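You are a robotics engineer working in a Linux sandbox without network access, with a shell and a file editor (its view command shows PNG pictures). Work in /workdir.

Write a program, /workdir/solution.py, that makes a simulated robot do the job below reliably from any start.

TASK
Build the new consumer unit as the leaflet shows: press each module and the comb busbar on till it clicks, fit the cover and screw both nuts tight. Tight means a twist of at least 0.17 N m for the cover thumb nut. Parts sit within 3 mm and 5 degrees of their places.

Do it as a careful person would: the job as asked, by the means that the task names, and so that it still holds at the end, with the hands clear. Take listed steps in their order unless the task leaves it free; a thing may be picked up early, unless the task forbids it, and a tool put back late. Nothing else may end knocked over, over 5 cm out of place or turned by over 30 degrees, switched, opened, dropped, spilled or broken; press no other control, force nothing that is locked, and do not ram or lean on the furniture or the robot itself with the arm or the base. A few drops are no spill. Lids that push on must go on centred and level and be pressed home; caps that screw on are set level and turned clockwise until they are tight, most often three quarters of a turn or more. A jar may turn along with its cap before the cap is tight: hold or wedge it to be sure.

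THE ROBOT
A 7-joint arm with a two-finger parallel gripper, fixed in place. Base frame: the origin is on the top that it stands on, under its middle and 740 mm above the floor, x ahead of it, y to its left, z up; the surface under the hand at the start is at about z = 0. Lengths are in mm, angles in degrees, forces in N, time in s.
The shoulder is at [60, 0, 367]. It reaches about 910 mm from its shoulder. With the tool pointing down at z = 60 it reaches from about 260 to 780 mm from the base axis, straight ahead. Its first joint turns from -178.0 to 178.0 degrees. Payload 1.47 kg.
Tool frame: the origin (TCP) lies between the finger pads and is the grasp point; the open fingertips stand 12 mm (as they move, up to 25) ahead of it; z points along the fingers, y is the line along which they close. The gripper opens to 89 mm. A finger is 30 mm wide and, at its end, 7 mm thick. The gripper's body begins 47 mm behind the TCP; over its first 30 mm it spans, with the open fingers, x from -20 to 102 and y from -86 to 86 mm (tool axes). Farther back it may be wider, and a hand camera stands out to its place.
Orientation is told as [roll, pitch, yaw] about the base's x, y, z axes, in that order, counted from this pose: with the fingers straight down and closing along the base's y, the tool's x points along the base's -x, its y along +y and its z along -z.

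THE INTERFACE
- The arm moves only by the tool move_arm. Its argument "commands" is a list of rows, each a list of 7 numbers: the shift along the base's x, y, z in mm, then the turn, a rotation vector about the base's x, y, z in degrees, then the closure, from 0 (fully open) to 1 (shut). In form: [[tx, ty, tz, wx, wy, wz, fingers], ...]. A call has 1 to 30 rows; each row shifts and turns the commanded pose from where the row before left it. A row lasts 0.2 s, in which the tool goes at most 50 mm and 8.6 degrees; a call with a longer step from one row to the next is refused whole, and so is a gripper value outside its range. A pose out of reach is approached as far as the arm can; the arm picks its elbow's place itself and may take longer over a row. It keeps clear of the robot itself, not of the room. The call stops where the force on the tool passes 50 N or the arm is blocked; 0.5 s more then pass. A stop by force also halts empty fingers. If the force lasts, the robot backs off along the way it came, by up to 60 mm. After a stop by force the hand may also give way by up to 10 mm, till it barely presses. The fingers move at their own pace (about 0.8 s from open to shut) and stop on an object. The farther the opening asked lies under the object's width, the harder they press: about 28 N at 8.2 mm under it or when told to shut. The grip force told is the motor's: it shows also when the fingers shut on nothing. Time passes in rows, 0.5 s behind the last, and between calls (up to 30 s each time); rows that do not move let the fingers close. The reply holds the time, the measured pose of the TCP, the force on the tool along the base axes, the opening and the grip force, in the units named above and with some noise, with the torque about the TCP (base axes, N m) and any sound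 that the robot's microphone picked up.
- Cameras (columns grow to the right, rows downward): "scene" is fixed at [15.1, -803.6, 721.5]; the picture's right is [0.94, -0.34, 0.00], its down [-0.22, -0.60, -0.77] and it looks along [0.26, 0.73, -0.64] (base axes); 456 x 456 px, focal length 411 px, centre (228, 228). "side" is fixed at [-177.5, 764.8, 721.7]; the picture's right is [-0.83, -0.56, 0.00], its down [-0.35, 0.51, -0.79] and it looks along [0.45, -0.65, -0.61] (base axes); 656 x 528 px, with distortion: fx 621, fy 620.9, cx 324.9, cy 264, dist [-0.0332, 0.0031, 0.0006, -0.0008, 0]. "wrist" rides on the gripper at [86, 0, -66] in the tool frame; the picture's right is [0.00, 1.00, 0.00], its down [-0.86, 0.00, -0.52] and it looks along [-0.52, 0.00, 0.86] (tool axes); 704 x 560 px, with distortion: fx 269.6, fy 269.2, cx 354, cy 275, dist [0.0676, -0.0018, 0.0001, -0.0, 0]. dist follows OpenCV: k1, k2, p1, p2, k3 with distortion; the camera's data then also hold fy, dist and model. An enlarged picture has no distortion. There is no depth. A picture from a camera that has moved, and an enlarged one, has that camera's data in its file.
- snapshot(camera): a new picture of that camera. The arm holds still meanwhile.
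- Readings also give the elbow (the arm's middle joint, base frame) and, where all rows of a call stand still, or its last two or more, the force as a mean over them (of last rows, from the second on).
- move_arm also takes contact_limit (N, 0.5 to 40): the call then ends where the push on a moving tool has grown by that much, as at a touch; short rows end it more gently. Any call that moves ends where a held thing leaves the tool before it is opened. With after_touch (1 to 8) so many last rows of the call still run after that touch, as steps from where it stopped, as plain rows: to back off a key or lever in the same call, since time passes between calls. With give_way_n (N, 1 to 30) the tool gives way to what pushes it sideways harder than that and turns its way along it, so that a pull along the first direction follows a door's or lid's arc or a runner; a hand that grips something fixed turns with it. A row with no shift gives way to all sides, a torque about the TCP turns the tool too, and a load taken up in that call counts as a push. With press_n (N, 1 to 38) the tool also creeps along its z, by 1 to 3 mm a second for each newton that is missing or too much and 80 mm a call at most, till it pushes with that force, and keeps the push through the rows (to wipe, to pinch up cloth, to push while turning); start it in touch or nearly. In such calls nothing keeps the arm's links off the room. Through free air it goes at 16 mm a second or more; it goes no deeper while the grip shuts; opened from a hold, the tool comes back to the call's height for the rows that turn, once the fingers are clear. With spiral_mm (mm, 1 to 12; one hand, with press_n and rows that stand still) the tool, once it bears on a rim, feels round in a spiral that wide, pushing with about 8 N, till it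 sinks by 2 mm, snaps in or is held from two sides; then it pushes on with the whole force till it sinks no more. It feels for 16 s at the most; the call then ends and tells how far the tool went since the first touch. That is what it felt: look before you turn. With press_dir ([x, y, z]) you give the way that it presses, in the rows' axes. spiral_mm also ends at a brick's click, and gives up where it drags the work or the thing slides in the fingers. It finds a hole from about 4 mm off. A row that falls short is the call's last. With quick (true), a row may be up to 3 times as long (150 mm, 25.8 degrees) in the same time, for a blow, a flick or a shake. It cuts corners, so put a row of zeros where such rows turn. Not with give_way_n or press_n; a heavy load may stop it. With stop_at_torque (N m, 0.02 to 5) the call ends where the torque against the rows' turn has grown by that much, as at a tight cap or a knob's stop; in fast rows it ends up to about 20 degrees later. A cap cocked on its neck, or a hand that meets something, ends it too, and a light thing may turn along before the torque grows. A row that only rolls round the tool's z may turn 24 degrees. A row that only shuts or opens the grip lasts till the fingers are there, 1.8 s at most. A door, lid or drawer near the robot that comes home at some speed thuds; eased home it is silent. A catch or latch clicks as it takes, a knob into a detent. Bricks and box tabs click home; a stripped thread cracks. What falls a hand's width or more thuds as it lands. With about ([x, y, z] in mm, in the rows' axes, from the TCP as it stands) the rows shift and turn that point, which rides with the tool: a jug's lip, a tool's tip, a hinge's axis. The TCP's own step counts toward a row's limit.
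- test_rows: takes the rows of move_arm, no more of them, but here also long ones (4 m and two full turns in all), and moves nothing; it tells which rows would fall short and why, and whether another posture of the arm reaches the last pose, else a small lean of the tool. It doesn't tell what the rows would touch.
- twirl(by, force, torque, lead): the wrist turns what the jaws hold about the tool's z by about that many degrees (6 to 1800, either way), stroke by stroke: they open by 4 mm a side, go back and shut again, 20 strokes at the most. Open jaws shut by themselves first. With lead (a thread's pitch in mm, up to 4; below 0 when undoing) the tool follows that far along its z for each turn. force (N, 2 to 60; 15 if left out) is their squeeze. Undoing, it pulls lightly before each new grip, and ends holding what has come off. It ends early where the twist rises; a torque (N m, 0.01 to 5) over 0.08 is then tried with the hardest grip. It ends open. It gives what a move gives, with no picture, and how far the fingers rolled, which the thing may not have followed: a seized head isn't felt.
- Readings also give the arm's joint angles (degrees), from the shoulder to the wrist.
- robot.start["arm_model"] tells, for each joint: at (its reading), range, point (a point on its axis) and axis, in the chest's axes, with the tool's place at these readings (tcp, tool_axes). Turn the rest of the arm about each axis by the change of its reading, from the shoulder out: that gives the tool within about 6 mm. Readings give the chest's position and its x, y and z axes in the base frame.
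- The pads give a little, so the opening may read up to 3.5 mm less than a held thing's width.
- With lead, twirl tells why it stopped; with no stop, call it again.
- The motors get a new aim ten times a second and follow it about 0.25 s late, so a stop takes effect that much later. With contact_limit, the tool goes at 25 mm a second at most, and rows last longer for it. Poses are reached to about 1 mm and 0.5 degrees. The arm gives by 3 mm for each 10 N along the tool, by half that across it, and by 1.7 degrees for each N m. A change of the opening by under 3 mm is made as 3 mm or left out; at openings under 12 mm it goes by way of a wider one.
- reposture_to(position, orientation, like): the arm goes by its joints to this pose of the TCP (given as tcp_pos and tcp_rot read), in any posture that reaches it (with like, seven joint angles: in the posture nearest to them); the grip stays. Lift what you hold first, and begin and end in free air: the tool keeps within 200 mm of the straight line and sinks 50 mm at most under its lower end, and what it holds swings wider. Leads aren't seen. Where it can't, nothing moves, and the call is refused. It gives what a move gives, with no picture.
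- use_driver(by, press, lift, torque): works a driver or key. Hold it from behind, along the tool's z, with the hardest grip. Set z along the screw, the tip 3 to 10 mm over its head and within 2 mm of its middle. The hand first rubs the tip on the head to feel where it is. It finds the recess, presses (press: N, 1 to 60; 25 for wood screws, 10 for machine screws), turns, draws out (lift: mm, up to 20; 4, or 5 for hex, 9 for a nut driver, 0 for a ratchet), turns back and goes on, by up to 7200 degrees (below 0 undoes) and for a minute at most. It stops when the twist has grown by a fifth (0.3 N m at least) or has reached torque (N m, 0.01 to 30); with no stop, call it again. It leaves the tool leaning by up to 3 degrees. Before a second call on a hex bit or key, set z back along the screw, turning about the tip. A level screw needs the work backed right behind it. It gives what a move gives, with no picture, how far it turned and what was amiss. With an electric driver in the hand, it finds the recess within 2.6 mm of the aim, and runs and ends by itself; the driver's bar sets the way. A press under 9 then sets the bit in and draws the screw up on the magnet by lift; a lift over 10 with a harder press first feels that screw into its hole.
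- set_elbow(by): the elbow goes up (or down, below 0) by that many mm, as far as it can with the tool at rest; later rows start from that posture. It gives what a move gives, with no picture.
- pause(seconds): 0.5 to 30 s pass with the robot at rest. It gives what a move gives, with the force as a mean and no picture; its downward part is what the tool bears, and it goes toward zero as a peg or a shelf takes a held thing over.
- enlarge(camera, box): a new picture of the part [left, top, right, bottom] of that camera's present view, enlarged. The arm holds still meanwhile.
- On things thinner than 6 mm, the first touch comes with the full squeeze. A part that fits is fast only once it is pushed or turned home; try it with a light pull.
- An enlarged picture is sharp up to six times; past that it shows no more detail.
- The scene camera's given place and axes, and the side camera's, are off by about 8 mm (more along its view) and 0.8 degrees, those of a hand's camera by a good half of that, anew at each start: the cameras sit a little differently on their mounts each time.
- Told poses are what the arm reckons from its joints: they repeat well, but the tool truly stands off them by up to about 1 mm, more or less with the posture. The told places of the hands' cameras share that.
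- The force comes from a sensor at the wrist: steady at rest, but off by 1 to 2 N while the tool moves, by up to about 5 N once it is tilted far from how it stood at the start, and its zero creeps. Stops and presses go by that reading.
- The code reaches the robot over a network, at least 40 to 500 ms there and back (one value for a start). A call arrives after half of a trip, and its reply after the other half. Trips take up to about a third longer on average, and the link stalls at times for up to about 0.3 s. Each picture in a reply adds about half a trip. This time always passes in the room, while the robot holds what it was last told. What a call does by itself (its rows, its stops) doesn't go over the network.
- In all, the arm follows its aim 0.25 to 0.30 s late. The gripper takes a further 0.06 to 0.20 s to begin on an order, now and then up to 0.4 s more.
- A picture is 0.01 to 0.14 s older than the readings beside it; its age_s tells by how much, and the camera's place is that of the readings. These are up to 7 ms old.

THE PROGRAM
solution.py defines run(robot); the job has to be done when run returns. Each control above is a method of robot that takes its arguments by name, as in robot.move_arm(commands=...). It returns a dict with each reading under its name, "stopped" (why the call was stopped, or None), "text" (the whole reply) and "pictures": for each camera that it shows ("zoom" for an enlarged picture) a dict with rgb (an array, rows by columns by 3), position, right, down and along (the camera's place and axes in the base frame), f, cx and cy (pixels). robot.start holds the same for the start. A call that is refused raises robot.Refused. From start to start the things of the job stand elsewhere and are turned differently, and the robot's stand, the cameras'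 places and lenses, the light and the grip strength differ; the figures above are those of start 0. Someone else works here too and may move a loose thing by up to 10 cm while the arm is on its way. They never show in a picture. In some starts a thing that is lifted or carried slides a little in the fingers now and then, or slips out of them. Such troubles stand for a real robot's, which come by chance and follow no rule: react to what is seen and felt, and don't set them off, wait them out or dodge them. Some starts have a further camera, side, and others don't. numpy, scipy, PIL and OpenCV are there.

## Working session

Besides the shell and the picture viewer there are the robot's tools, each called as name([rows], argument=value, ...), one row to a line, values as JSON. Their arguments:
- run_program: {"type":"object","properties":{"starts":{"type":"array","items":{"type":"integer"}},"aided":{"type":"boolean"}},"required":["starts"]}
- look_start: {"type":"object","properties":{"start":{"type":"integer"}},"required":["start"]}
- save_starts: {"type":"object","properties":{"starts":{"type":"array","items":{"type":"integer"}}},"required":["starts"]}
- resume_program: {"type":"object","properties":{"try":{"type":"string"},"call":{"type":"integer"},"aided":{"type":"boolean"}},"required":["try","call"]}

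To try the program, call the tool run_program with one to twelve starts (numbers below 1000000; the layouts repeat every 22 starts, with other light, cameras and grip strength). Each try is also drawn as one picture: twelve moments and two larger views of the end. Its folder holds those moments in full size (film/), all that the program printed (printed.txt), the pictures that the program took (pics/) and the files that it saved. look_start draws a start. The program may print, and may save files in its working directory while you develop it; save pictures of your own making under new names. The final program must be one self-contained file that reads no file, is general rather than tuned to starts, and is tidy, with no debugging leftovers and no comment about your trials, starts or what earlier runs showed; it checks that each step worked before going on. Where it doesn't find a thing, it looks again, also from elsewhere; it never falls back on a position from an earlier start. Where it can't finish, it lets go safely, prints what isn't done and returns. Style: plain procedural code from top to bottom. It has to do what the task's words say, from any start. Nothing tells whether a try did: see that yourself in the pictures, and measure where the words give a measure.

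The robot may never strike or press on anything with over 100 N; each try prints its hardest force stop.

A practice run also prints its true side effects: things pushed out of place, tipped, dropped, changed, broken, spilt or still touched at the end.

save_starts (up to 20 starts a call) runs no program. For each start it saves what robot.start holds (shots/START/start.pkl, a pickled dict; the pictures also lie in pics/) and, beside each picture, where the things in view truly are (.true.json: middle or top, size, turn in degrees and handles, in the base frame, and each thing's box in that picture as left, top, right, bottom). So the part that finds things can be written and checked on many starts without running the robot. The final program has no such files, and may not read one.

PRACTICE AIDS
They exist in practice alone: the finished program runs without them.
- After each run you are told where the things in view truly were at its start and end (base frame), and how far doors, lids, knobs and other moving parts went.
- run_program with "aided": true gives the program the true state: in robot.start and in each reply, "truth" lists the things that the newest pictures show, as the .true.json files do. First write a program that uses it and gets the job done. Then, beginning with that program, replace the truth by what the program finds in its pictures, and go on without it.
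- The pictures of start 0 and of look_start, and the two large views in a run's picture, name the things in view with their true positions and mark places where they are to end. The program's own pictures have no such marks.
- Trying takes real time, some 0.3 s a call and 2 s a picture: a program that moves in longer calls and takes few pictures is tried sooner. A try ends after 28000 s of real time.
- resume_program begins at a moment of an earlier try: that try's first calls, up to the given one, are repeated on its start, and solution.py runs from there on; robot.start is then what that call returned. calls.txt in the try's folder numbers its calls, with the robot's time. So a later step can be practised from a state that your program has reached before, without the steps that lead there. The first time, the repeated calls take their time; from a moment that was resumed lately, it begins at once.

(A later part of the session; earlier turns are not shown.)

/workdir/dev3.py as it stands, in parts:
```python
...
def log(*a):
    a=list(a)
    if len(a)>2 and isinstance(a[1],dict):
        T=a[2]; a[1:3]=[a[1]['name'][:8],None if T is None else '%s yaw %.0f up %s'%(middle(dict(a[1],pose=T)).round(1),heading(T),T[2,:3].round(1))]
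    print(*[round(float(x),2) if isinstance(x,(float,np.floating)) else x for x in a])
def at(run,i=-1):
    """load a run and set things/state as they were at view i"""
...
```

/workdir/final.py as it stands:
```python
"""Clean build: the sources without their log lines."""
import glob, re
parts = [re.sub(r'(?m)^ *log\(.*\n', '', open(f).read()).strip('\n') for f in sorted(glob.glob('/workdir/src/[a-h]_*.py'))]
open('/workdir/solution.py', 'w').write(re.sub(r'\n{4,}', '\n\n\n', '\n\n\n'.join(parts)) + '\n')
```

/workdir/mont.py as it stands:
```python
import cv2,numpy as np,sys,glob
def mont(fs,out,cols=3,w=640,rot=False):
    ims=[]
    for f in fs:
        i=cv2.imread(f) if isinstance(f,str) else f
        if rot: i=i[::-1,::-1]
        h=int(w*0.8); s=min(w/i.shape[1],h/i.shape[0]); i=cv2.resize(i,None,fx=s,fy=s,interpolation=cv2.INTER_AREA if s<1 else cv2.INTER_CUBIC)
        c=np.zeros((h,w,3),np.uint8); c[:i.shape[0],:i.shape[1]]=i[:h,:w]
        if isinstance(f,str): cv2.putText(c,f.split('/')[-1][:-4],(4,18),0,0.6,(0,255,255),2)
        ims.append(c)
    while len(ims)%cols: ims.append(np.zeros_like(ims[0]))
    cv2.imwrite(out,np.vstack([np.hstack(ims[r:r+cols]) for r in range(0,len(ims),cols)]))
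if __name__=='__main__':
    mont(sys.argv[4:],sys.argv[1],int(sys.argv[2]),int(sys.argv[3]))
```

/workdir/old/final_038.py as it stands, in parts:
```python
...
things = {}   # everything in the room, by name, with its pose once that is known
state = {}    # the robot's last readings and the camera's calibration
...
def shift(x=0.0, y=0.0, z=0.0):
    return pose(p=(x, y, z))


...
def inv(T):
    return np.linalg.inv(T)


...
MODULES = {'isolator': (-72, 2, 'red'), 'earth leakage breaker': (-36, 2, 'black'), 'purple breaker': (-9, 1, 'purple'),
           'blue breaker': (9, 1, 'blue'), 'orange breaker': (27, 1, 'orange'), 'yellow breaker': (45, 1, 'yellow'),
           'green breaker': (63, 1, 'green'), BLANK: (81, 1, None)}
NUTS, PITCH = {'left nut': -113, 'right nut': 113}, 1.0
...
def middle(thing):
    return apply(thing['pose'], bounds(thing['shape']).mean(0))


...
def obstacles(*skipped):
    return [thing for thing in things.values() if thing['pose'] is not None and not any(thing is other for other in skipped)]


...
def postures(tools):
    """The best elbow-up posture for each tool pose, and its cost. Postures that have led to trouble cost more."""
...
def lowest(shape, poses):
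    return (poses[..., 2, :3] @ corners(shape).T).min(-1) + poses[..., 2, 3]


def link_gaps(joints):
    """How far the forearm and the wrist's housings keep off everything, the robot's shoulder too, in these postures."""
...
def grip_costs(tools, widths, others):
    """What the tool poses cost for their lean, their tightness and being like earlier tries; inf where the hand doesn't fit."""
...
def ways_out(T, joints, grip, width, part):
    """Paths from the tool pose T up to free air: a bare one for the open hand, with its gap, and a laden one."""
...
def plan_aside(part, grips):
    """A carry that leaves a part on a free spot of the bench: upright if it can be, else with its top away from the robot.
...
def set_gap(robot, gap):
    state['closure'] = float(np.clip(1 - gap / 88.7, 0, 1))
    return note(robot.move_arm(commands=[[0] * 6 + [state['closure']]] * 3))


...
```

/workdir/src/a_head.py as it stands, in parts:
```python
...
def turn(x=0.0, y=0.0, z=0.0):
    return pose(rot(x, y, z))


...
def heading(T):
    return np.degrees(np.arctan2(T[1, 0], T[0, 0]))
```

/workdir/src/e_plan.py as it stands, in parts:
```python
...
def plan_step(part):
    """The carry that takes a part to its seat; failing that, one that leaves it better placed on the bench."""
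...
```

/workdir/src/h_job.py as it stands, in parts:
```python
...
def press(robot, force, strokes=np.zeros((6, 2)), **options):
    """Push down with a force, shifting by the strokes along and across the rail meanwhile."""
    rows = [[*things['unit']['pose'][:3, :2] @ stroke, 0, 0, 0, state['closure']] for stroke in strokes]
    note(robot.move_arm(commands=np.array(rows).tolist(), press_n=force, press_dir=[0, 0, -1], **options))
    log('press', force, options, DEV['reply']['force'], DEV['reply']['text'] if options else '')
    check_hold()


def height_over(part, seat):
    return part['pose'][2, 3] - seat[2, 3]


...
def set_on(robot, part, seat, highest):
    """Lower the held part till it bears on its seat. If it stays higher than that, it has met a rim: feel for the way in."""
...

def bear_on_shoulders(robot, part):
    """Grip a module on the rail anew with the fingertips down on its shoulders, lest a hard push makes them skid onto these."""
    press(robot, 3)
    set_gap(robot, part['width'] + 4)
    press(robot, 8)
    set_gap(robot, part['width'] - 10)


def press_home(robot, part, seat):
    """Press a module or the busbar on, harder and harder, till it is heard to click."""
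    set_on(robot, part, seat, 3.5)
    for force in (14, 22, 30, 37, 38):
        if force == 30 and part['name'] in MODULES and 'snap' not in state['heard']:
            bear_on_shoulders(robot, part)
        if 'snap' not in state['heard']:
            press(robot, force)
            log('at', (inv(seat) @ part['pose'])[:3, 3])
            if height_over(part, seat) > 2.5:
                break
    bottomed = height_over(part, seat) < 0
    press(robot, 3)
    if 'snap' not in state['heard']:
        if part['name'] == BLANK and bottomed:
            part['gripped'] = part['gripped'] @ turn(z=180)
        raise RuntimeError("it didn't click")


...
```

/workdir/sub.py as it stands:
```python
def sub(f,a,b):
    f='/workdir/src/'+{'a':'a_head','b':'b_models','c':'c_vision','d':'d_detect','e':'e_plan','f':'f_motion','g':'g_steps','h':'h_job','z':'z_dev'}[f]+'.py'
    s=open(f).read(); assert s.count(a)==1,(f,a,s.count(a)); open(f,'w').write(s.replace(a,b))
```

```bash
cd /workdir && python - <<'EOF'
from sub import sub
s=open('src/h_job.py').read()
a=s.index('def bear_on_shoulders'); b=s.index('    bottomed = ')
sub('h', s[a:b], '''def press_in_steps(robot, part, seat, forces):
    """Push with each force in turn till the part clicks, or proves to stand on a rim. Gives whether more force may help."""
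    for force in forces:
        if 'snap' not in state['heard']:
            press(robot, force)
            log('at', (inv(seat) @ part['pose'])[:3, 3])
            if height_over(part, seat) > 2.5:
                return False
    return 'snap' not in state['heard']


def bear_on_shoulders(robot, part):
    """Grip a module on the rail anew with the fingertips down on its shoulders, lest a hard push makes them skid onto these."""
    press(robot, 3)
    set_gap(robot, part['width'] + 4)
    press(robot, 8)
    set_gap(robot, part['width'] - 10)


def press_home(robot, part, seat):
    """Press a module or the busbar on till it is heard to click. The force grows by small steps, since a big one overshoots."""
    set_on(robot, part, seat, 3.5)
    if part['name'] in MODULES and press_in_steps(robot, part, seat, (14, 22)):
        bear_on_shoulders(robot, part)
    press_in_steps(robot, part, seat, (14, 22, 30, 37, 38))
''')
EOF
python final.py && python lint.py; cp old/final_038.py solution.py; grep -n "^def at" -A14 dev3.py; cat > t238.py <<'EOF'
from dev3 import *
import dev3
r=at('044_start238',125)
state.update(blocked=[],shunned=[],held=None)
p=things['right nut']; p['pose']=shift(129,-37.2,0); others=obstacles(p)
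g=p['grips']; tools=p['pose']@g['tool']; c=grip_costs(tools,g['width'],others); ok=np.isfinite(c)
print(len(c),ok.sum(), [(n,middle(t).round()) for n,t in things.items() if t['pose'] is not None and np.linalg.norm(middle(t)[:2]-(129,-37))<300])
if ok.any():
    J,e=postures(tools[ok])
    for T,j,ee,cc,G in list(zip(tools[ok],J,e,c[ok],g['tool'][ok]))[:25]:
        print(T[:3,2].round(2),T[:3,0].round(2),round(cc,1),ee.round(1),j.round(),np.isfinite(ee) and link_gaps(j[None]),np.isfinite(ee) and bool(ways_out(T,j,G,25.0,p)))
EOF
timeout 200 python t238.py
```

```text
130 1644
59:def at(run,i=-1):
60-    """load a run and set things/state as they were at view i"""
61-    d=os.path.basename(sorted(glob.glob(f'/workdir/runs/{run}*'))[0]); V,t=loadrun(d); o=pickle.load(open(f'/workdir/runs/{d}/o.pkl','rb')); v=V[i]
62-    prepare_parts()
63-    for n,x in o['things'].items():
64-        if n not in things: things[n]=x
65-        if 'seat' in x: things[n]['seat']=x['seat']
66-        things[n]['pose']=v['poses'].get(n)
67-    state.update(mount=v['mount'],tool=v['tool'],joints=v['joints'],gap=v['gap'],built=list(v['built']))
68-    if v['held']:
69-        p=state['held']=things[v['held']]; p.update(in_hand=inv(v['tool'])@p['pose'],width=v['gap'])
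70-    return V,t
3432 12 [('block', array([ 368., -155.,    8.])), ('right nut', array([129., -37.,  10.])), ('pedestal', array([-37.,  48., 600.])), ('column', array([ 60.,   0., 266.])), ('stand 18', array([258., -94.,  11.]))]
[-0.5  -0.   -0.87] [ 0.87  0.   -0.5 ] 1.8 2.9 [ -26.   41.   24.  149.  143.  -29. -145.] [40.] False
[-0.5  -0.   -0.87] [ 0.87  0.   -0.5 ] 1.9 2.9 [ -26.   41.   24.  149.  143.  -29. -145.] [40.] False
[-0.87  0.   -0.5 ] [-0.5   0.    0.87] 2.2 3.2 [-21.  68.  17. 119. 156. -60.  19.] [-46.64] False
[-0.87  0.   -0.5 ] [-0.5   0.    0.87] 2.4 3.2 [-21.  68.  17. 119. 156. -59.  19.] [-47.89] False
[-0.87  0.   -0.5 ] [-0.5   0.    0.87] 2.0 3.2 [-21.  67.  17. 120. 156. -59.  19.] [-46.45] False
[-0.87  0.   -0.5 ] [-0.5   0.    0.87] 2.9 3.2 [-21.  68.  17. 120. 156. -59.  19.] [-47.66] False
[-0.87  0.   -0.5 ] [-0.5   0.    0.87] 2.2 3.2 [-22.  67.  17. 121. 156. -59.  20.] [-45.19] False
[-0.87  0.   -0.5 ] [-0.5   0.    0.87] 4.0 3.2 [-21.  68.  17. 120. 156. -59.  20.] [-46.59] False
[-0.87  0.   -0.5 ] [-0.5   0.    0.87] 2.5 3.2 [-22.  67.  17. 121. 156. -58.  20.] [-44.92] False
[-0.5  -0.   -0.87] [ 0.87  0.   -0.5 ] 0.9 1.4 [-18.  16.  -0. 173. -24.  22.   7.] [16.42] True
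[-0.5  -0.   -0.87] [ 0.87  0.   -0.5 ] 1.2 1.2 [-17.  17.  -0. 172. -24.  22.   7.] [21.66] True
[-0.5  -0.   -0.87] [ 0.87  0.   -0.5 ] 1.2 1.4 [-18.  16.  -0. 173. -26.  21.   8.] [15.56] True
```

```bash
cd /workdir && cat > t238.py <<'EOF'
from dev3 import *
r=at('044_start238',125)
state.update(blocked=[],shunned=[],held=None)
p=things['right nut']
for x,y in ((129,-37.2),(122,-37),(135,40)):
  for yaw in (0,5,10,15,20,25):
    p['pose']=shift(x,y,0)@turn(z=yaw); t=time.time()
    try: q=plan_step(p); T=p['pose']@q['grip']; print(x,y,yaw,q['kind'],T[:3,2].round(2),q['pick']['posture'].round(),round(time.time()-t))
    except LookupError: print(x,y,yaw,'none',round(time.time()-t))
EOF
timeout 280 python t238.py
```

```text
129 -37.2 0 aside [-0.5  -0.   -0.87] [-18.  16.  -0. 173. -26.  21.   8.] 0
129 -37.2 5 none 1
129 -37.2 10 aside [-0.49 -0.09 -0.87] [-13.  17.  -0. 172. -32.  22.  10.] 0
129 -37.2 15 none 1
129 -37.2 20 none 1
129 -37.2 25 none 1
122 -37 0 aside [-0.5  -0.   -0.87] [-19.  17.  -0. 173. -27.  21.   9.] 0
122 -37 5 none 0
122 -37 10 none 0
122 -37 15 none 0
122 -37 20 none 0
122 -37 25 none 0
135 40 0 aside [-0.71 -0.   -0.71] [ 12.  25.   0. 161.  13.  39.  -2.] 0
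135 40 5 aside [-0.7  -0.06 -0.71] [ 15.  25.   0. 161.  11.  39.  -2.] 0
135 40 10 aside [-0.7  -0.12 -0.71] [ 17.  25.   0. 161.   8.  39.  -1.] 0
135 40 15 aside [-0.68 -0.18 -0.71] [ 20.  24.   0. 161.   6.  40.  -1.] 0
135 40 20 aside [-0.66 -0.24 -0.71] [ 23.  26.   0. 159.   4.  40.  -0.] 0
135 40 25 aside [-0.64 -0.3  -0.71] [ 26.  25.   0. 159.   1.  41.  -0.] 0
```

```bash
cd /workdir && grep -n "def heading" -A3 src/a_head.py; python - <<'EOF'
from sub import sub
sub('e', '''    if plan is None and not state['held'] and lowest(''', '''    if plan is None and not state['held'] and part['name'] in NUTS and abs(part['pose'][2, 2]) > 0.9:
        # A nut is round, so its grips may as well be square to the edges of the robot's pedestal.
        part['pose'] = part['pose'] @ turn(z=-heading(part['pose']) * part['pose'][2, 2])
        plan = plan_aside(part, grips)
    if plan is None and not state['held'] and lowest(''')
EOF
python final.py && python lint.py && sed -i 's/((129,-37.2),(122,-37),(135,40))/((129,-37.2),)/; s/(0,5,10,15,20,25)/(5,-113,135)/' t238.py && timeout 200 python t238.py; python final.py; diff old/final_038.py solution.py; cp solution.py old/final_046.py; mkdir -p old/src_046; cp src/[a-h]_*.py old/src_046/; md5sum solution.py
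```

```text
61:def heading(T):
62-    return np.degrees(np.arctan2(T[1, 0], T[0, 0]))
63-
130 1648
129 -37.2 5 aside [-0.5  -0.   -0.87] [-18.  16.  -0. 173. -26.  21.   8.] 1
129 -37.2 -113 aside [-0.5  -0.   -0.87] [-18.  16.  -0. 173. -26.  21.   8.] 1
129 -37.2 135 aside [-0.5  -0.   -0.87] [-18.  16.  -0. 173. -26.  21.   8.] 0
881a882,890
> def repeats(tools, tries):
>     """For each tool pose, about how many of the earlier tries were like it."""
>     count = np.zeros(len(tools))
>     for T in (tried['tool'] for tried in tries):
>         turned = 2 - tools[:, :3, 2] @ T[:3, 2] - np.abs(tools[:, :3, 1] @ T[:3, 1])
>         count += np.exp(-(np.linalg.norm(tools[:, :3, 3] - T[:3, 3], axis=1) / 40) ** 2 - turned / 0.1)
>     return count
> 
> 
885,887c894
<     for T in (tried['tool'] for tried in state['shunned']):
<         turned = 2 - tools[:, :3, 2] @ T[:3, 2] - np.abs(tools[:, :3, 1] @ T[:3, 1])
<         costs += 0.8 * np.exp(-(np.linalg.norm(tools[:, :3, 3] - T[:3, 3], axis=1) / 40) ** 2 - turned / 0.1)
---
>     costs += 0.8 * repeats(tools, state['shunned'])
934,935c941,943
<         grips = dict(grips, cost=grips['cost'] + grip_costs(part['pose'] @ grips['tool'], grips['width'], others))
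<         grips = chosen_grips(grips, np.isfinite(grips['cost']))
---
>         tools = part['pose'] @ grips['tool']
>         grips = dict(grips, cost=grips['cost'] + grip_costs(tools, grips['width'], others))
>         grips = chosen_grips(grips, np.isfinite(grips['cost']) & (repeats(tools, state['blocked']) < 1.4))
1036a1045,1048
>     if plan is None and not state['held'] and part['name'] in NUTS and abs(part['pose'][2, 2]) > 0.9:
>         # A nut is round, so its grips may as well be square to the edges of the robot's pedestal.
>         part['pose'] = part['pose'] @ turn(z=-heading(part['pose']) * part['pose'][2, 2])
>         plan = plan_aside(part, grips)
1170a1183,1191
> def look_round(robot, thing, count, margin):
>     """Close pictures of a thing, with a margin around it, from differing sides."""
>     views = []
>     for joints in viewpoints(thing, count):
>         travel(robot, joints)
>         views.append(look(robot, around(thing, margin)))
>     return views
> 
> 
1261,1265c1282,1283
<     base, views = things['unit'], []
<     for joints in viewpoints(base, 6):
<         travel(robot, joints)
<         views.append(look(robot, around(base, 15)))
<     from_afar = base['pose']
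---
>     base = things['unit']
>     from_afar, views = base['pose'], look_round(robot, base, 6, 15)
1298,1299c1316,1318
<     if things['block']['pose'] is None:
<         find(things['block'], views, 0.5)
---
>     block = things['block']
>     if block['pose'] is None and find(block, views, 0.7 * SURE):
>         find(block, views + look_round(robot, block, 3, 60), SURE, middle(block), 200)
1392a1412
>         state['blocked'].append(ways)
1408c1428
<     state.update(held=part, missed=[])
---
>     state.update(held=part, missed=[], blocked=[])
1438c1458
<         part['pose'] = plan['target']
---
>         part['pose'], state['blocked'] = plan['target'], []
1491,1494c1511,1513
< def press_home(robot, part, seat):
<     """Press a module or the busbar on, harder and harder, till it is heard to click."""
<     set_on(robot, part, seat, 3.5)
<     for force in (14, 22, 30, 37, 38):
---
> def press_in_steps(robot, part, seat, forces):
>     """Push with each force in turn till the part clicks, or proves to stand on a rim. Gives whether more force may help."""
>     for force in forces:
1498c1517,1534
<                 break
---
>                 return False
>     return 'snap' not in state['heard']
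> 
> 
> def bear_on_shoulders(robot, part):
>     """Grip a module on the rail anew with the fingertips down on its shoulders, lest a hard push makes them skid onto these."""
>     press(robot, 3)
>     set_gap(robot, part['width'] + 4)
>     press(robot, 8)
>     set_gap(robot, part['width'] - 10)
> 
> 
> def press_home(robot, part, seat):
>     """Press a module or the busbar on till it is heard to click. The force grows by small steps, since a big one overshoots."""
>     set_on(robot, part, seat, 3.5)
>     if part['name'] in MODULES and press_in_steps(robot, part, seat, (14, 22)):
>         bear_on_shoulders(robot, part)
>     press_in_steps(robot, part, seat, (14, 22, 30, 37, 38))
1568c1604
<     state.update(shunned=[], tried=[], missed=[])
---
>     state.update(shunned=[], tried=[], missed=[], blocked=[])
c037b271645b02bc5acd0114699a5a51  solution.py
```

run_program(starts=[340,341,342,343,344,345,346,347])

```text
start 340: the program ran to its end; ended at 1422 s after 655 calls; force stops 0; side effects: none; picture: runs/046_start340/film.png
truly, at the start (base frame, mm): consumer unit cover middle [596.0, 38.0, 41.0], turned 103.0 degrees; red isolator switch middle [339.0, 182.0, 46.0], turned -110.0 degrees; earth leakage breaker middle [-113.0, -227.0, 18.0], turned 28.0 degrees; purple toggle breaker middle [110.0, -256.0, 46.0], turned -137.0 degrees; blue toggle breaker middle [305.0, 88.0, 46.0], turned -110.0 degrees; orange toggle breaker middle [-1.0, -361.0, 46.0], turned -137.0 degrees; yellow toggle breaker middle [357.0, 232.0, 46.0], turned -110.0 degrees; green toggle breaker middle [78.0, -287.0, 46.0], turned -137.0 degrees; grey blanking module middle [320.0, 131.0, 41.0], turned -110.0 degrees; comb busbar middle [245.0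, -386.0, 8.0], turned -133.0 degrees; cover thumb nut middle [-8.0, -175.0, 11.0], turned -40.0 degrees; cover thumb nut middle [-66.0, -418.0, 11.0], turned -127.0 degrees; consumer unit leaflet middle [485.0, -367.0, 133.0], turned -140.0 degrees
truly, at the end (base frame, mm): consumer unit cover middle [290.0, -149.0, 67.0], turned -135.0 degrees; red isolator switch middle [341.0, -98.0, 67.0], turned -135.0 degrees; earth leakage breaker middle [315.0, -123.0, 67.0], turned -135.0 degrees; purple toggle breaker middle [296.0, -142.0, 67.0], turned -135.0 degrees; blue toggle breaker middle [284.0, -155.0, 67.0], turned -135.0 degrees; orange toggle breaker middle [271.0, -168.0, 67.0], turned -135.0 degrees; yellow toggle breaker middle [258.0, -180.0, 67.0], turned -135.0 degrees; green toggle breaker middle [245.0, -193.0, 67.0], turned -135.0 degrees; grey blanking module middle [233.0, -206.0, 62.0], turned -135.0 degrees; comb busbar middle [249.0, -133.0, 79.0], turned -136.0 degrees; cover thumb nut middle [370.0, -69.0, 104.0], turned -174.0 degrees; cover thumb nut middle [210.0, -228.0, 104.0], turned -79.0 degrees; grooved block middle [155.0, -368.0, 8.0], turned -135.0 degrees; slotted stand middle [55.0, -308.0, 11.0], turned -137.0 degrees; consumer unit leaflet middle [485.0, -367.0, 133.0], turned -140.0 degrees
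earth leakage breaker: it has moved in the fingers
green breaker: it has moved in the fingers
The consumer unit is built.

start 341: the program ran to its end; ended at 1717 s after 833 calls; force stops 0; side effects: none; picture: runs/046_start341/film.png
truly, at the start (base frame, mm): consumer unit cover middle [473.0, 704.0, 41.0], turned 104.0 degrees; red isolator switch middle [146.0, 565.0, 46.0], turned -58.0 degrees; earth leakage breaker middle [167.0, -104.0, 18.0], turned -96.0 degrees; purple toggle breaker middle [246.0, 100.0, 46.0], turned -86.0 degrees; blue toggle breaker middle [198.0, 481.0, 46.0], turned -58.0 degrees; orange toggle breaker middle [257.0, -52.0, 46.0], turned -86.0 degrees; yellow toggle breaker middle [117.0, 611.0, 46.0], turned -58.0 degrees; green toggle breaker middle [249.0, 55.0, 46.0], turned -86.0 degrees; grey blanking module middle [188.0, 734.0, 9.0], turned -18.0 degrees; comb busbar middle [395.0, -78.0, 8.0], turned 34.0 degrees; cover thumb nut middle [430.0, 264.0, 11.0], turned 14.0 degrees; cover thumb nut middle [404.0, -157.0, 11.0], turned -136.0 degrees; slotted stand middle [158.0, 546.0, 11.0], turned -58.0 degrees
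truly, at the end (base frame, mm): consumer unit cover middle [310.0, 299.0, 67.0], turned -90.0 degrees; red isolator switch middle [310.0, 372.0, 67.0], turned -90.0 degrees; earth leakage breaker middle [310.0, 336.0, 67.0], turned -90.0 degrees; purple toggle breaker middle [310.0, 309.0, 67.0], turned -90.0 degrees; blue toggle breaker middle [310.0, 291.0, 67.0], turned -90.0 degrees; orange toggle breaker middle [310.0, 273.0, 67.0], turned -90.0 degrees; yellow toggle breaker middle [310.0, 255.0, 67.0], turned -90.0 degrees; green toggle breaker middle [310.0, 237.0, 67.0], turned -90.0 degrees; grey blanking module middle [310.0, 219.0, 62.0], turned -90.0 degrees; comb busbar middle [270.0, 282.0, 79.0], turned -90.0 degrees; cover thumb nut middle [310.0, 413.0, 104.0], turned -13.0 degrees; cover thumb nut middle [310.0, 187.0, 104.0], turned -153.0 degrees; grooved block middle [370.0, 50.0, 8.0], turned -90.0 degrees; consumer unit leaflet middle [589.0, 254.0, 133.0], turned -81.0 degrees; slotted stand middle [251.0, 24.0, 11.0], turned -86.0 degrees; slotted stand middle [158.0, 546.0, 11.0], turned -58.0 degrees
earth leakage breaker: it slipped out of the fingers
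orange breaker: it slipped out of the fingers
orange breaker: it has moved in the fingers
blanking module: it slipped out of the fingers
busbar: it has moved in the fingers
The consumer unit is built.

start 342: the program ran to its end; ended at 1379 s after 623 calls; force stops 0; side effects: none; picture: runs/046_start342/film.png
truly, at the start (base frame, mm): consumer unit cover middle [444.0, 532.0, 41.0], turned 99.0 degrees; red isolator switch middle [168.0, 406.0, 46.0], turned -123.0 degrees; earth leakage breaker middle [458.0, -225.0, 18.0], turned -7.0 degrees; purple toggle breaker middle [279.0, -54.0, 46.0], turned -91.0 degrees; blue toggle breaker middle [114.0, 323.0, 46.0], turned -123.0 degrees; orange toggle breaker middle [277.0, -207.0, 46.0], turned -91.0 degrees; yellow toggle breaker middle [198.0, 451.0, 46.0], turned -123.0 degrees; green toggle breaker middle [278.0, -99.0, 46.0], turned -91.0 degrees; grey blanking module middle [203.0, 609.0, 9.0], turned 28.0 degrees; comb busbar middle [406.0, -82.0, 19.0], turned -93.0 degrees; cover thumb nut middle [377.0, -179.0, 11.0], turned -83.0 degrees; cover thumb nut middle [158.0, -209.0, 11.0], turned -109.0 degrees; slotted stand middle [156.0, 387.0, 11.0], turned -123.0 degrees
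truly, at the end (base frame, mm): consumer unit cover middle [310.0, 201.0, 67.0], turned -90.0 degrees; red isolator switch middle [310.0, 272.0, 67.0], turned -90.0 degrees; earth leakage breaker middle [310.0, 236.0, 67.0], turned -90.0 degrees; purple toggle breaker middle [310.0, 209.0, 67.0], turned -90.0 degrees; blue toggle breaker middle [310.0, 191.0, 67.0], turned -90.0 degrees; orange toggle breaker middle [310.0, 173.0, 67.0], turned -89.0 degrees; yellow toggle breaker middle [310.0, 155.0, 67.0], turned -90.0 degrees; green toggle breaker middle [310.0, 137.0, 67.0], turned -90.0 degrees; grey blanking module middle [310.0, 119.0, 62.0], turned -90.0 degrees; comb busbar middle [270.0, 182.0, 79.0], turned -90.0 degrees; cover thumb nut middle [310.0, 313.0, 104.0], turned -43.0 degrees; cover thumb nut middle [310.0, 87.0, 104.0], turned -71.0 degrees; grooved block middle [406.0, -82.0, 8.0], turned -93.0 degrees; slotted stand middle [278.0, -130.0, 11.0], turned -91.0 degrees; consumer unit leaflet middle [576.0, 137.0, 133.0], turned -85.0 degrees; slotted stand middle [156.0, 387.0, 11.0], turned -123.0 degrees
The consumer unit is built.

start 343: the program ran to its end; ended at 1864 s after 751 calls; force stops 0; side effects: none; picture: runs/046_start343/film.png
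truly, at the start (base frame, mm): consumer unit cover middle [492.0, 618.0, 41.0], turned 12.0 degrees; red isolator switch middle [250.0, 725.0, 38.0], turned 94.0 degrees; earth leakage breaker middle [359.0, -111.0, 18.0], turned 30.0 degrees; purple toggle breaker middle [223.0, 92.0, 46.0], turned -82.0 degrees; blue toggle breaker middle [134.0, 479.0, 46.0], turned -112.0 degrees; orange toggle breaker middle [244.0, -59.0, 46.0], turned -82.0 degrees; yellow toggle breaker middle [190.0, 621.0, 46.0], turned -112.0 degrees; green toggle breaker middle [229.0, 48.0, 46.0], turned -82.0 degrees; grey blanking module middle [150.0, 521.0, 41.0], turned -112.0 degrees; comb busbar middle [257.0, -202.0, 8.0], turned 95.0 degrees; cover thumb nut middle [572.0, -13.0, 11.0], turned -112.0 degrees; cover thumb nut middle [470.0, 34.0, 11.0], turned 123.0 degrees; grooved block middle [370.0, 50.0, 8.0], turned -90.0 degrees; consumer unit leaflet middle [616.0, 239.0, 133.0], turned -93.0 degrees; slotted stand middle [234.0, 17.0, 11.0], turned -82.0 degrees
truly, at the end (base frame, mm): consumer unit cover middle [310.0, 299.0, 67.0], turned -90.0 degrees; red isolator switch middle [310.0, 372.0, 67.0], turned -90.0 degrees; earth leakage breaker middle [310.0, 336.0, 67.0], turned -90.0 degrees; purple toggle breaker middle [310.0, 309.0, 67.0], turned -90.0 degrees; blue toggle breaker middle [310.0, 291.0, 67.0], turned -90.0 degrees; orange toggle breaker middle [310.0, 273.0, 67.0], turned -90.0 degrees; yellow toggle breaker middle [310.0, 255.0, 67.0], turned -90.0 degrees; green toggle breaker middle [310.0, 237.0, 67.0], turned -90.0 degrees; grey blanking module middle [310.0, 219.0, 62.0], turned -90.0 degrees; comb busbar middle [270.0, 282.0,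 79.0], turned -90.0 degrees; cover thumb nut middle [310.0, 413.0, 104.0], turned -155.0 degrees; cover thumb nut middle [310.0, 187.0, 104.0], turned 153.0 degrees; grooved block middle [370.0, 50.0, 8.0], turned -90.0 degrees; slotted stand middle [234.0, 17.0, 11.0], turned -82.0 degrees; consumer unit leaflet middle [616.0, 239.0, 133.0], turned -93.0 degrees; slotted stand middle [162.0, 550.0, 11.0], turned -112.0 degrees
The consumer unit is built.

start 344: the program ran to its end; ended at 1686 s after 714 calls; force stops 0; side effects: none; picture: runs/046_start344/film.png
truly, at the start (base frame, mm): consumer unit cover middle [432.0, 294.0, 41.0], turned 115.0 degrees; red isolator switch middle [213.0, 428.0, 18.0], turned -93.0 degrees; earth leakage breaker middle [406.0, -514.0, 18.0], turned 167.0 degrees; purple toggle breaker middle [216.0, -272.0, 46.0], turned -87.0 degrees; blue toggle breaker middle [169.0, 142.0, 46.0], turned -80.0 degrees; orange toggle breaker middle [224.0, -425.0, 46.0], turned -87.0 degrees; yellow toggle breaker middle [141.0, 292.0, 46.0], turned -80.0 degrees; green toggle breaker middle [218.0, -317.0, 46.0], turned -87.0 degrees; grey blanking module middle [375.0, 40.0, 33.0], turned -14.0 degrees; comb busbar middle [350.0, -300.0, 19.0], turned -92.0 degrees; cover thumb nut middle [41.0, -364.0, 11.0], turned -16.0 degrees; cover thumb nut middle [385.0, -414.0, 11.0], turned 46.0 degrees; consumer unit leaflet middle [529.0, -190.0, 133.0], turned -91.0 degrees
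truly, at the end (base frame, mm): consumer unit cover middle [261.0, -50.0, 67.0], turned -90.0 degrees; red isolator switch middle [260.0, 22.0, 67.0], turned -90.0 degrees; earth leakage breaker middle [260.0, -14.0, 67.0], turned -90.0 degrees; purple toggle breaker middle [260.0, -41.0, 67.0], turned -90.0 degrees; blue toggle breaker middle [260.0, -59.0, 67.0], turned -90.0 degrees; orange toggle breaker middle [260.0, -77.0, 67.0], turned -90.0 degrees; yellow toggle breaker middle [260.0, -95.0, 67.0], turned -90.0 degrees; green toggle breaker middle [260.0, -113.0, 67.0], turned -90.0 degrees; grey blanking module middle [260.0, -131.0, 62.0], turned -90.0 degrees; comb busbar middle [220.0, -68.0, 79.0], turned -91.0 degrees; cover thumb nut middle [260.0, -163.0, 104.0], turned -19.0 degrees; cover thumb nut middle [260.0, 63.0, 104.0], turned -170.0 degrees; grooved block middle [350.0, -300.0, 8.0], turned -92.0 degrees; slotted stand middle [220.0, -348.0, 11.0], turned -87.0 degrees; consumer unit leaflet middle [529.0, -190.0, 133.0], turned -91.0 degrees
blue breaker: it has moved in the fingers
The consumer unit is built.

start 345: the program ran to its end; ended at 1569 s after 730 calls; force stops 0; side effects: none; picture: runs/046_start345/film.png
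truly, at the start (base frame, mm): consumer unit cover middle [459.0, 165.0, 41.0], turned -6.0 degrees; red isolator switch middle [114.0, 296.0, 18.0], turned 9.0 degrees; earth leakage breaker middle [373.0, -649.0, 18.0], turned 166.0 degrees; purple toggle breaker middle [222.0, -381.0, 46.0], turned -127.0 degrees; blue toggle breaker middle [234.0, 49.0, 46.0], turned -79.0 degrees; orange toggle breaker middle [130.0, -504.0, 46.0], turned -127.0 degrees; yellow toggle breaker middle [204.0, 199.0, 46.0], turned -79.0 degrees; green toggle breaker middle [195.0, -417.0, 46.0], turned -127.0 degrees; grey blanking module middle [225.0, 93.0, 41.0], turned -79.0 degrees; comb busbar middle [416.0, -316.0, 8.0], turned -85.0 degrees; cover thumb nut middle [370.0, -571.0, 11.0], turned -97.0 degrees; cover thumb nut middle [406.0, -505.0, 11.0], turned -129.0 degrees; consumer unit leaflet middle [535.0, -254.0, 133.0], turned -90.0 degrees; grooved block middle [370.0, -400.0, 8.0], turned -90.0 degrees; slotted stand middle [176.0, -442.0, 11.0], turned -127.0 degrees
truly, at the end (base frame, mm): consumer unit cover middle [311.0, -150.0, 67.0], turned -90.0 degrees; red isolator switch middle [310.0, -78.0, 67.0], turned -90.0 degrees; earth leakage breaker middle [310.0, -114.0, 67.0], turned -90.0 degrees; purple toggle breaker middle [310.0, -141.0, 67.0], turned -90.0 degrees; blue toggle breaker middle [310.0, -159.0, 67.0], turned -90.0 degrees; orange toggle breaker middle [310.0, -177.0, 67.0], turned -90.0 degrees; yellow toggle breaker middle [310.0, -195.0, 67.0], turned -90.0 degrees; green toggle breaker middle [310.0, -213.0, 67.0], turned -90.0 degrees; grey blanking module middle [310.0, -231.0, 62.0], turned -90.0 degrees; comb busbar middle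 [270.0, -168.0, 79.0], turned -89.0 degrees; cover thumb nut middle [310.0, -263.0, 104.0], turned -107.0 degrees; cover thumb nut middle [310.0, -37.0, 104.0], turned -102.0 degrees; consumer unit leaflet middle [535.0, -254.0, 133.0], turned -90.0 degrees; grooved block middle [370.0, -400.0, 8.0], turned -90.0 degrees; slotted stand middle [176.0, -442.0, 11.0], turned -127.0 degrees
blanking module: it has moved in the fingers
busbar: it has moved in the fingers
The consumer unit is built.

start 346: the program ran to its end; ended at 1537 s after 713 calls; force stops 0; side effects: none; picture: runs/046_start346/film.png
truly, at the start (base frame, mm): consumer unit cover middle [476.0, 350.0, 41.0], turned 178.0 degrees; red isolator switch middle [246.0, 415.0, 18.0], turned -63.0 degrees; earth leakage breaker middle [355.0, -487.0, 18.0], turned 5.0 degrees; purple toggle breaker middle [229.0, -257.0, 46.0], turned -106.0 degrees; blue toggle breaker middle [250.0, 159.0, 46.0], turned -90.0 degrees; orange toggle breaker middle [186.0, -404.0, 46.0], turned -106.0 degrees; yellow toggle breaker middle [250.0, 312.0, 46.0], turned -90.0 degrees; green toggle breaker middle [216.0, -300.0, 46.0], turned -106.0 degrees; grey blanking module middle [457.0, 200.0, 9.0], turned 146.0 degrees; comb busbar middle [419.0, -324.0, 8.0], turned -97.0 degrees; cover thumb nut middle [443.0, -239.0, 11.0], turned -89.0 degrees; cover thumb nut middle [556.0, -426.0, 11.0], turned 122.0 degrees; slotted stand middle [250.0, 235.0, 11.0], turned -90.0 degrees
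truly, at the end (base frame, mm): consumer unit cover middle [311.0, -50.0, 67.0], turned -90.0 degrees; red isolator switch middle [310.0, 22.0, 67.0], turned -90.0 degrees; earth leakage breaker middle [310.0, -14.0, 67.0], turned -90.0 degrees; purple toggle breaker middle [310.0, -41.0, 67.0], turned -91.0 degrees; blue toggle breaker middle [310.0, -59.0, 67.0], turned -90.0 degrees; orange toggle breaker middle [310.0, -77.0, 67.0], turned -90.0 degrees; yellow toggle breaker middle [310.0, -95.0, 67.0], turned -90.0 degrees; green toggle breaker middle [310.0, -113.0, 67.0], turned -90.0 degrees; grey blanking module middle [310.0, -131.0, 62.0], turned -90.0 degrees; comb busbar middle [270.0, -68.0, 79.0], turned -90.0 degrees; cover thumb nut middle [310.0, -163.0, 104.0], turned -88.0 degrees; cover thumb nut middle [310.0, 63.0, 104.0], turned 101.0 degrees; grooved block middle [370.0, -300.0, 8.0], turned -90.0 degrees; slotted stand middle [207.0, -330.0, 11.0], turned -106.0 degrees; consumer unit leaflet middle [610.0, -151.0, 133.0], turned -91.0 degrees
blanking module: it didn't click
The consumer unit is built.

start 347: the program ran to its end; ended at 1514 s after 752 calls; force stops 0; side effects: none; picture: runs/046_start347/film.png
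truly, at the start (base frame, mm): consumer unit cover middle [490.0, 248.0, 41.0], turned -33.0 degrees; red isolator switch middle [44.0, 338.0, 18.0], turned 177.0 degrees; earth leakage breaker middle [450.0, -555.0, 18.0], turned 156.0 degrees; purple toggle breaker middle [103.0, -319.0, 46.0], turned -75.0 degrees; blue toggle breaker middle [232.0, 102.0, 46.0], turned -85.0 degrees; orange toggle breaker middle [142.0, -467.0, 46.0], turned -75.0 degrees; yellow toggle breaker middle [218.0, 254.0, 46.0], turned -85.0 degrees; green toggle breaker middle [114.0, -363.0, 46.0], turned -75.0 degrees; grey blanking module middle [228.0, 147.0, 41.0], turned -85.0 degrees; comb busbar middle [389.0, -341.0, 8.0], turned -103.0 degrees; cover thumb nut middle [249.0, -516.0, 11.0], turned -150.0 degrees; cover thumb nut middle [315.0, -633.0, 11.0], turned 63.0 degrees; consumer unit leaflet middle [565.0, -190.0, 133.0], turned -91.0 degrees; grooved block middle [320.0, -350.0, 8.0], turned -90.0 degrees
truly, at the end (base frame, mm): consumer unit cover middle [260.0, -100.0, 67.0], turned -90.0 degrees; red isolator switch middle [260.0, -28.0, 67.0], turned -90.0 degrees; earth leakage breaker middle [260.0, -64.0, 67.0], turned -90.0 degrees; purple toggle breaker middle [260.0, -91.0, 67.0], turned -90.0 degrees; blue toggle breaker middle [260.0, -109.0, 67.0], turned -90.0 degrees; orange toggle breaker middle [260.0, -127.0, 67.0], turned -90.0 degrees; yellow toggle breaker middle [260.0, -145.0, 67.0], turned -90.0 degrees; green toggle breaker middle [260.0, -163.0, 67.0], turned -90.0 degrees; grey blanking module middle [260.0, -181.0, 62.0], turned -90.0 degrees; comb busbar middle [220.0, -118.0, 79.0], turned -90.0 degrees; cover thumb nut middle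 [260.0, -213.0, 104.0], turned -175.0 degrees; cover thumb nut middle [260.0, 13.0, 104.0], turned 135.0 degrees; grooved block middle [320.0, -350.0, 8.0], turned -90.0 degrees; consumer unit leaflet middle [565.0, -190.0, 133.0], turned -91.0 degrees; slotted stand middle [122.0, -393.0, 11.0], turned -75.0 degrees
isolator: the fingers didn't close on it as they should
blanking module: it caught on its way down to its seat
The consumer unit is built.
```

```bash
cd /workdir; md5sum solution.py old/final_046.py
```

```text
c037b271645b02bc5acd0114699a5a51  solution.py
c037b271645b02bc5acd0114699a5a51  old/final_046.py
```

```bash
cd /workdir && python -m py_compile solution.py && grep -nE "open\(|truth|log\(|pickle" solution.py; python -c "
import cv2,numpy as np,glob
ims=[cv2.resize(cv2.imread(sorted(glob.glob(f'runs/046_start{s}/film/*'))[-1])[:,120:520],(400,400)) for s in range(340,348)]
cv2.imwrite('v/end046.png',np.vstack([np.hstack(ims[:4]),np.hstack(ims[4:])]))"; tail -qn1 runs/039_start33[89]/printed.txt
```

```text
440:    return np.log(rgb + 8) @ np.array([[1, -0.5, 1 / 3], [0, 1, 1 / 3], [-1, -0.5, 1 / 3]], np.float32)
446:        slope = np.hypot(*np.gradient(np.log(view['image'].mean(2) + 8)))
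561:        scores = area ** 0.35 * (np.log(0.03 + mean(rim, EDGE, 0)) - 0.7 * np.log(0.03 + mean(body, EDGE, 0)) - 0.5)
563:        scores = area ** 0.35 * np.log(1.03 - mean(ring, paint, 1))
565:        scores += extent ** 0.35 * np.log((0.03 + mean(points, p, 0)) / (0.02 + usual(p)))
598:    return identity * min(1, 2 * shown) * np.exp(weights @ np.log(0.03 + means.diagonal()) / max(weights.sum(), 1))
The consumer unit is built.
The consumer unit is built.
```

View /workdir/v/end046.png

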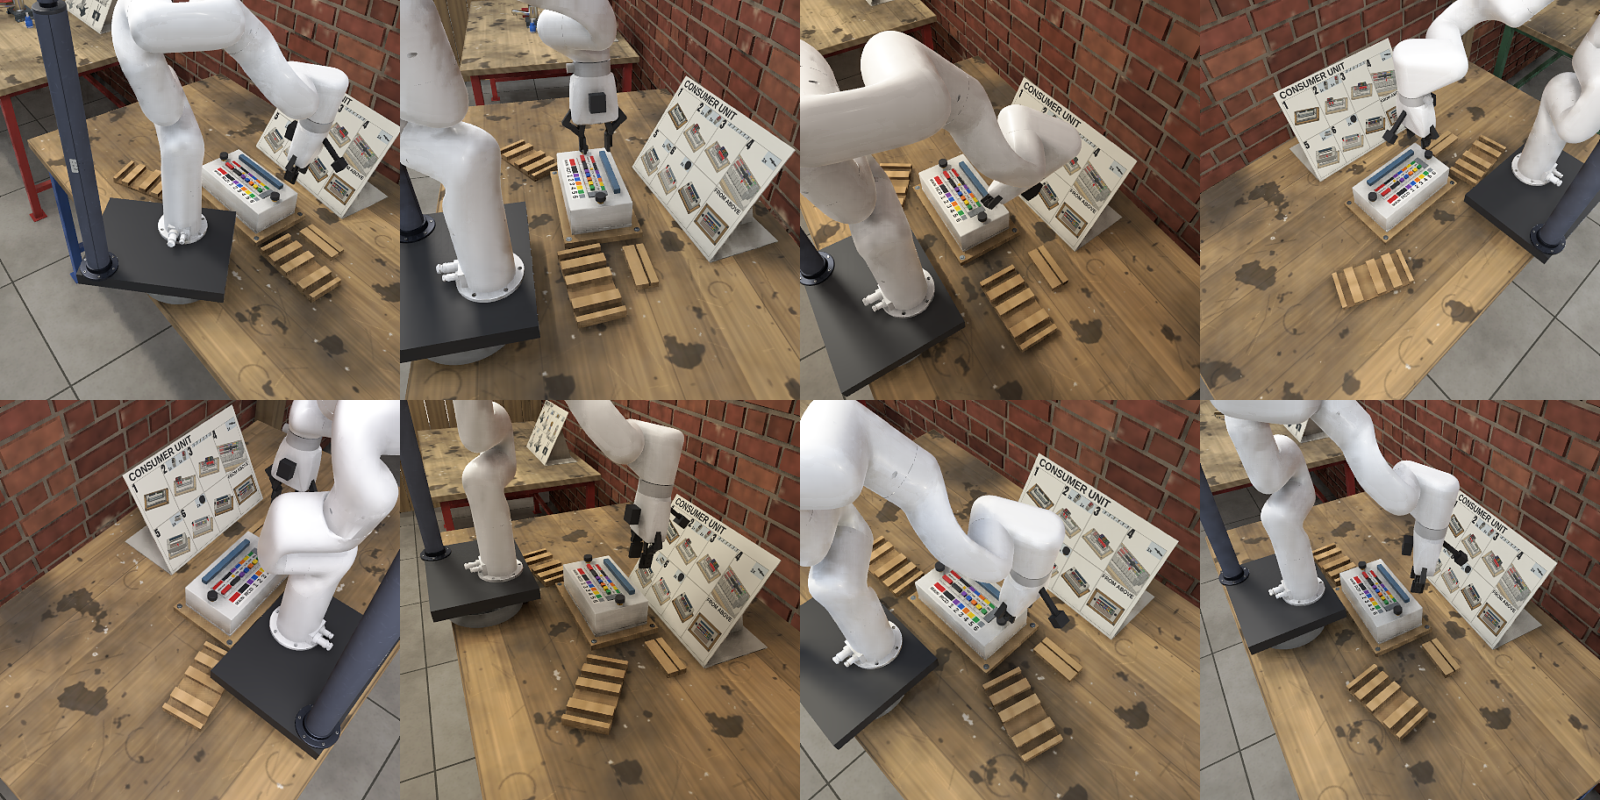

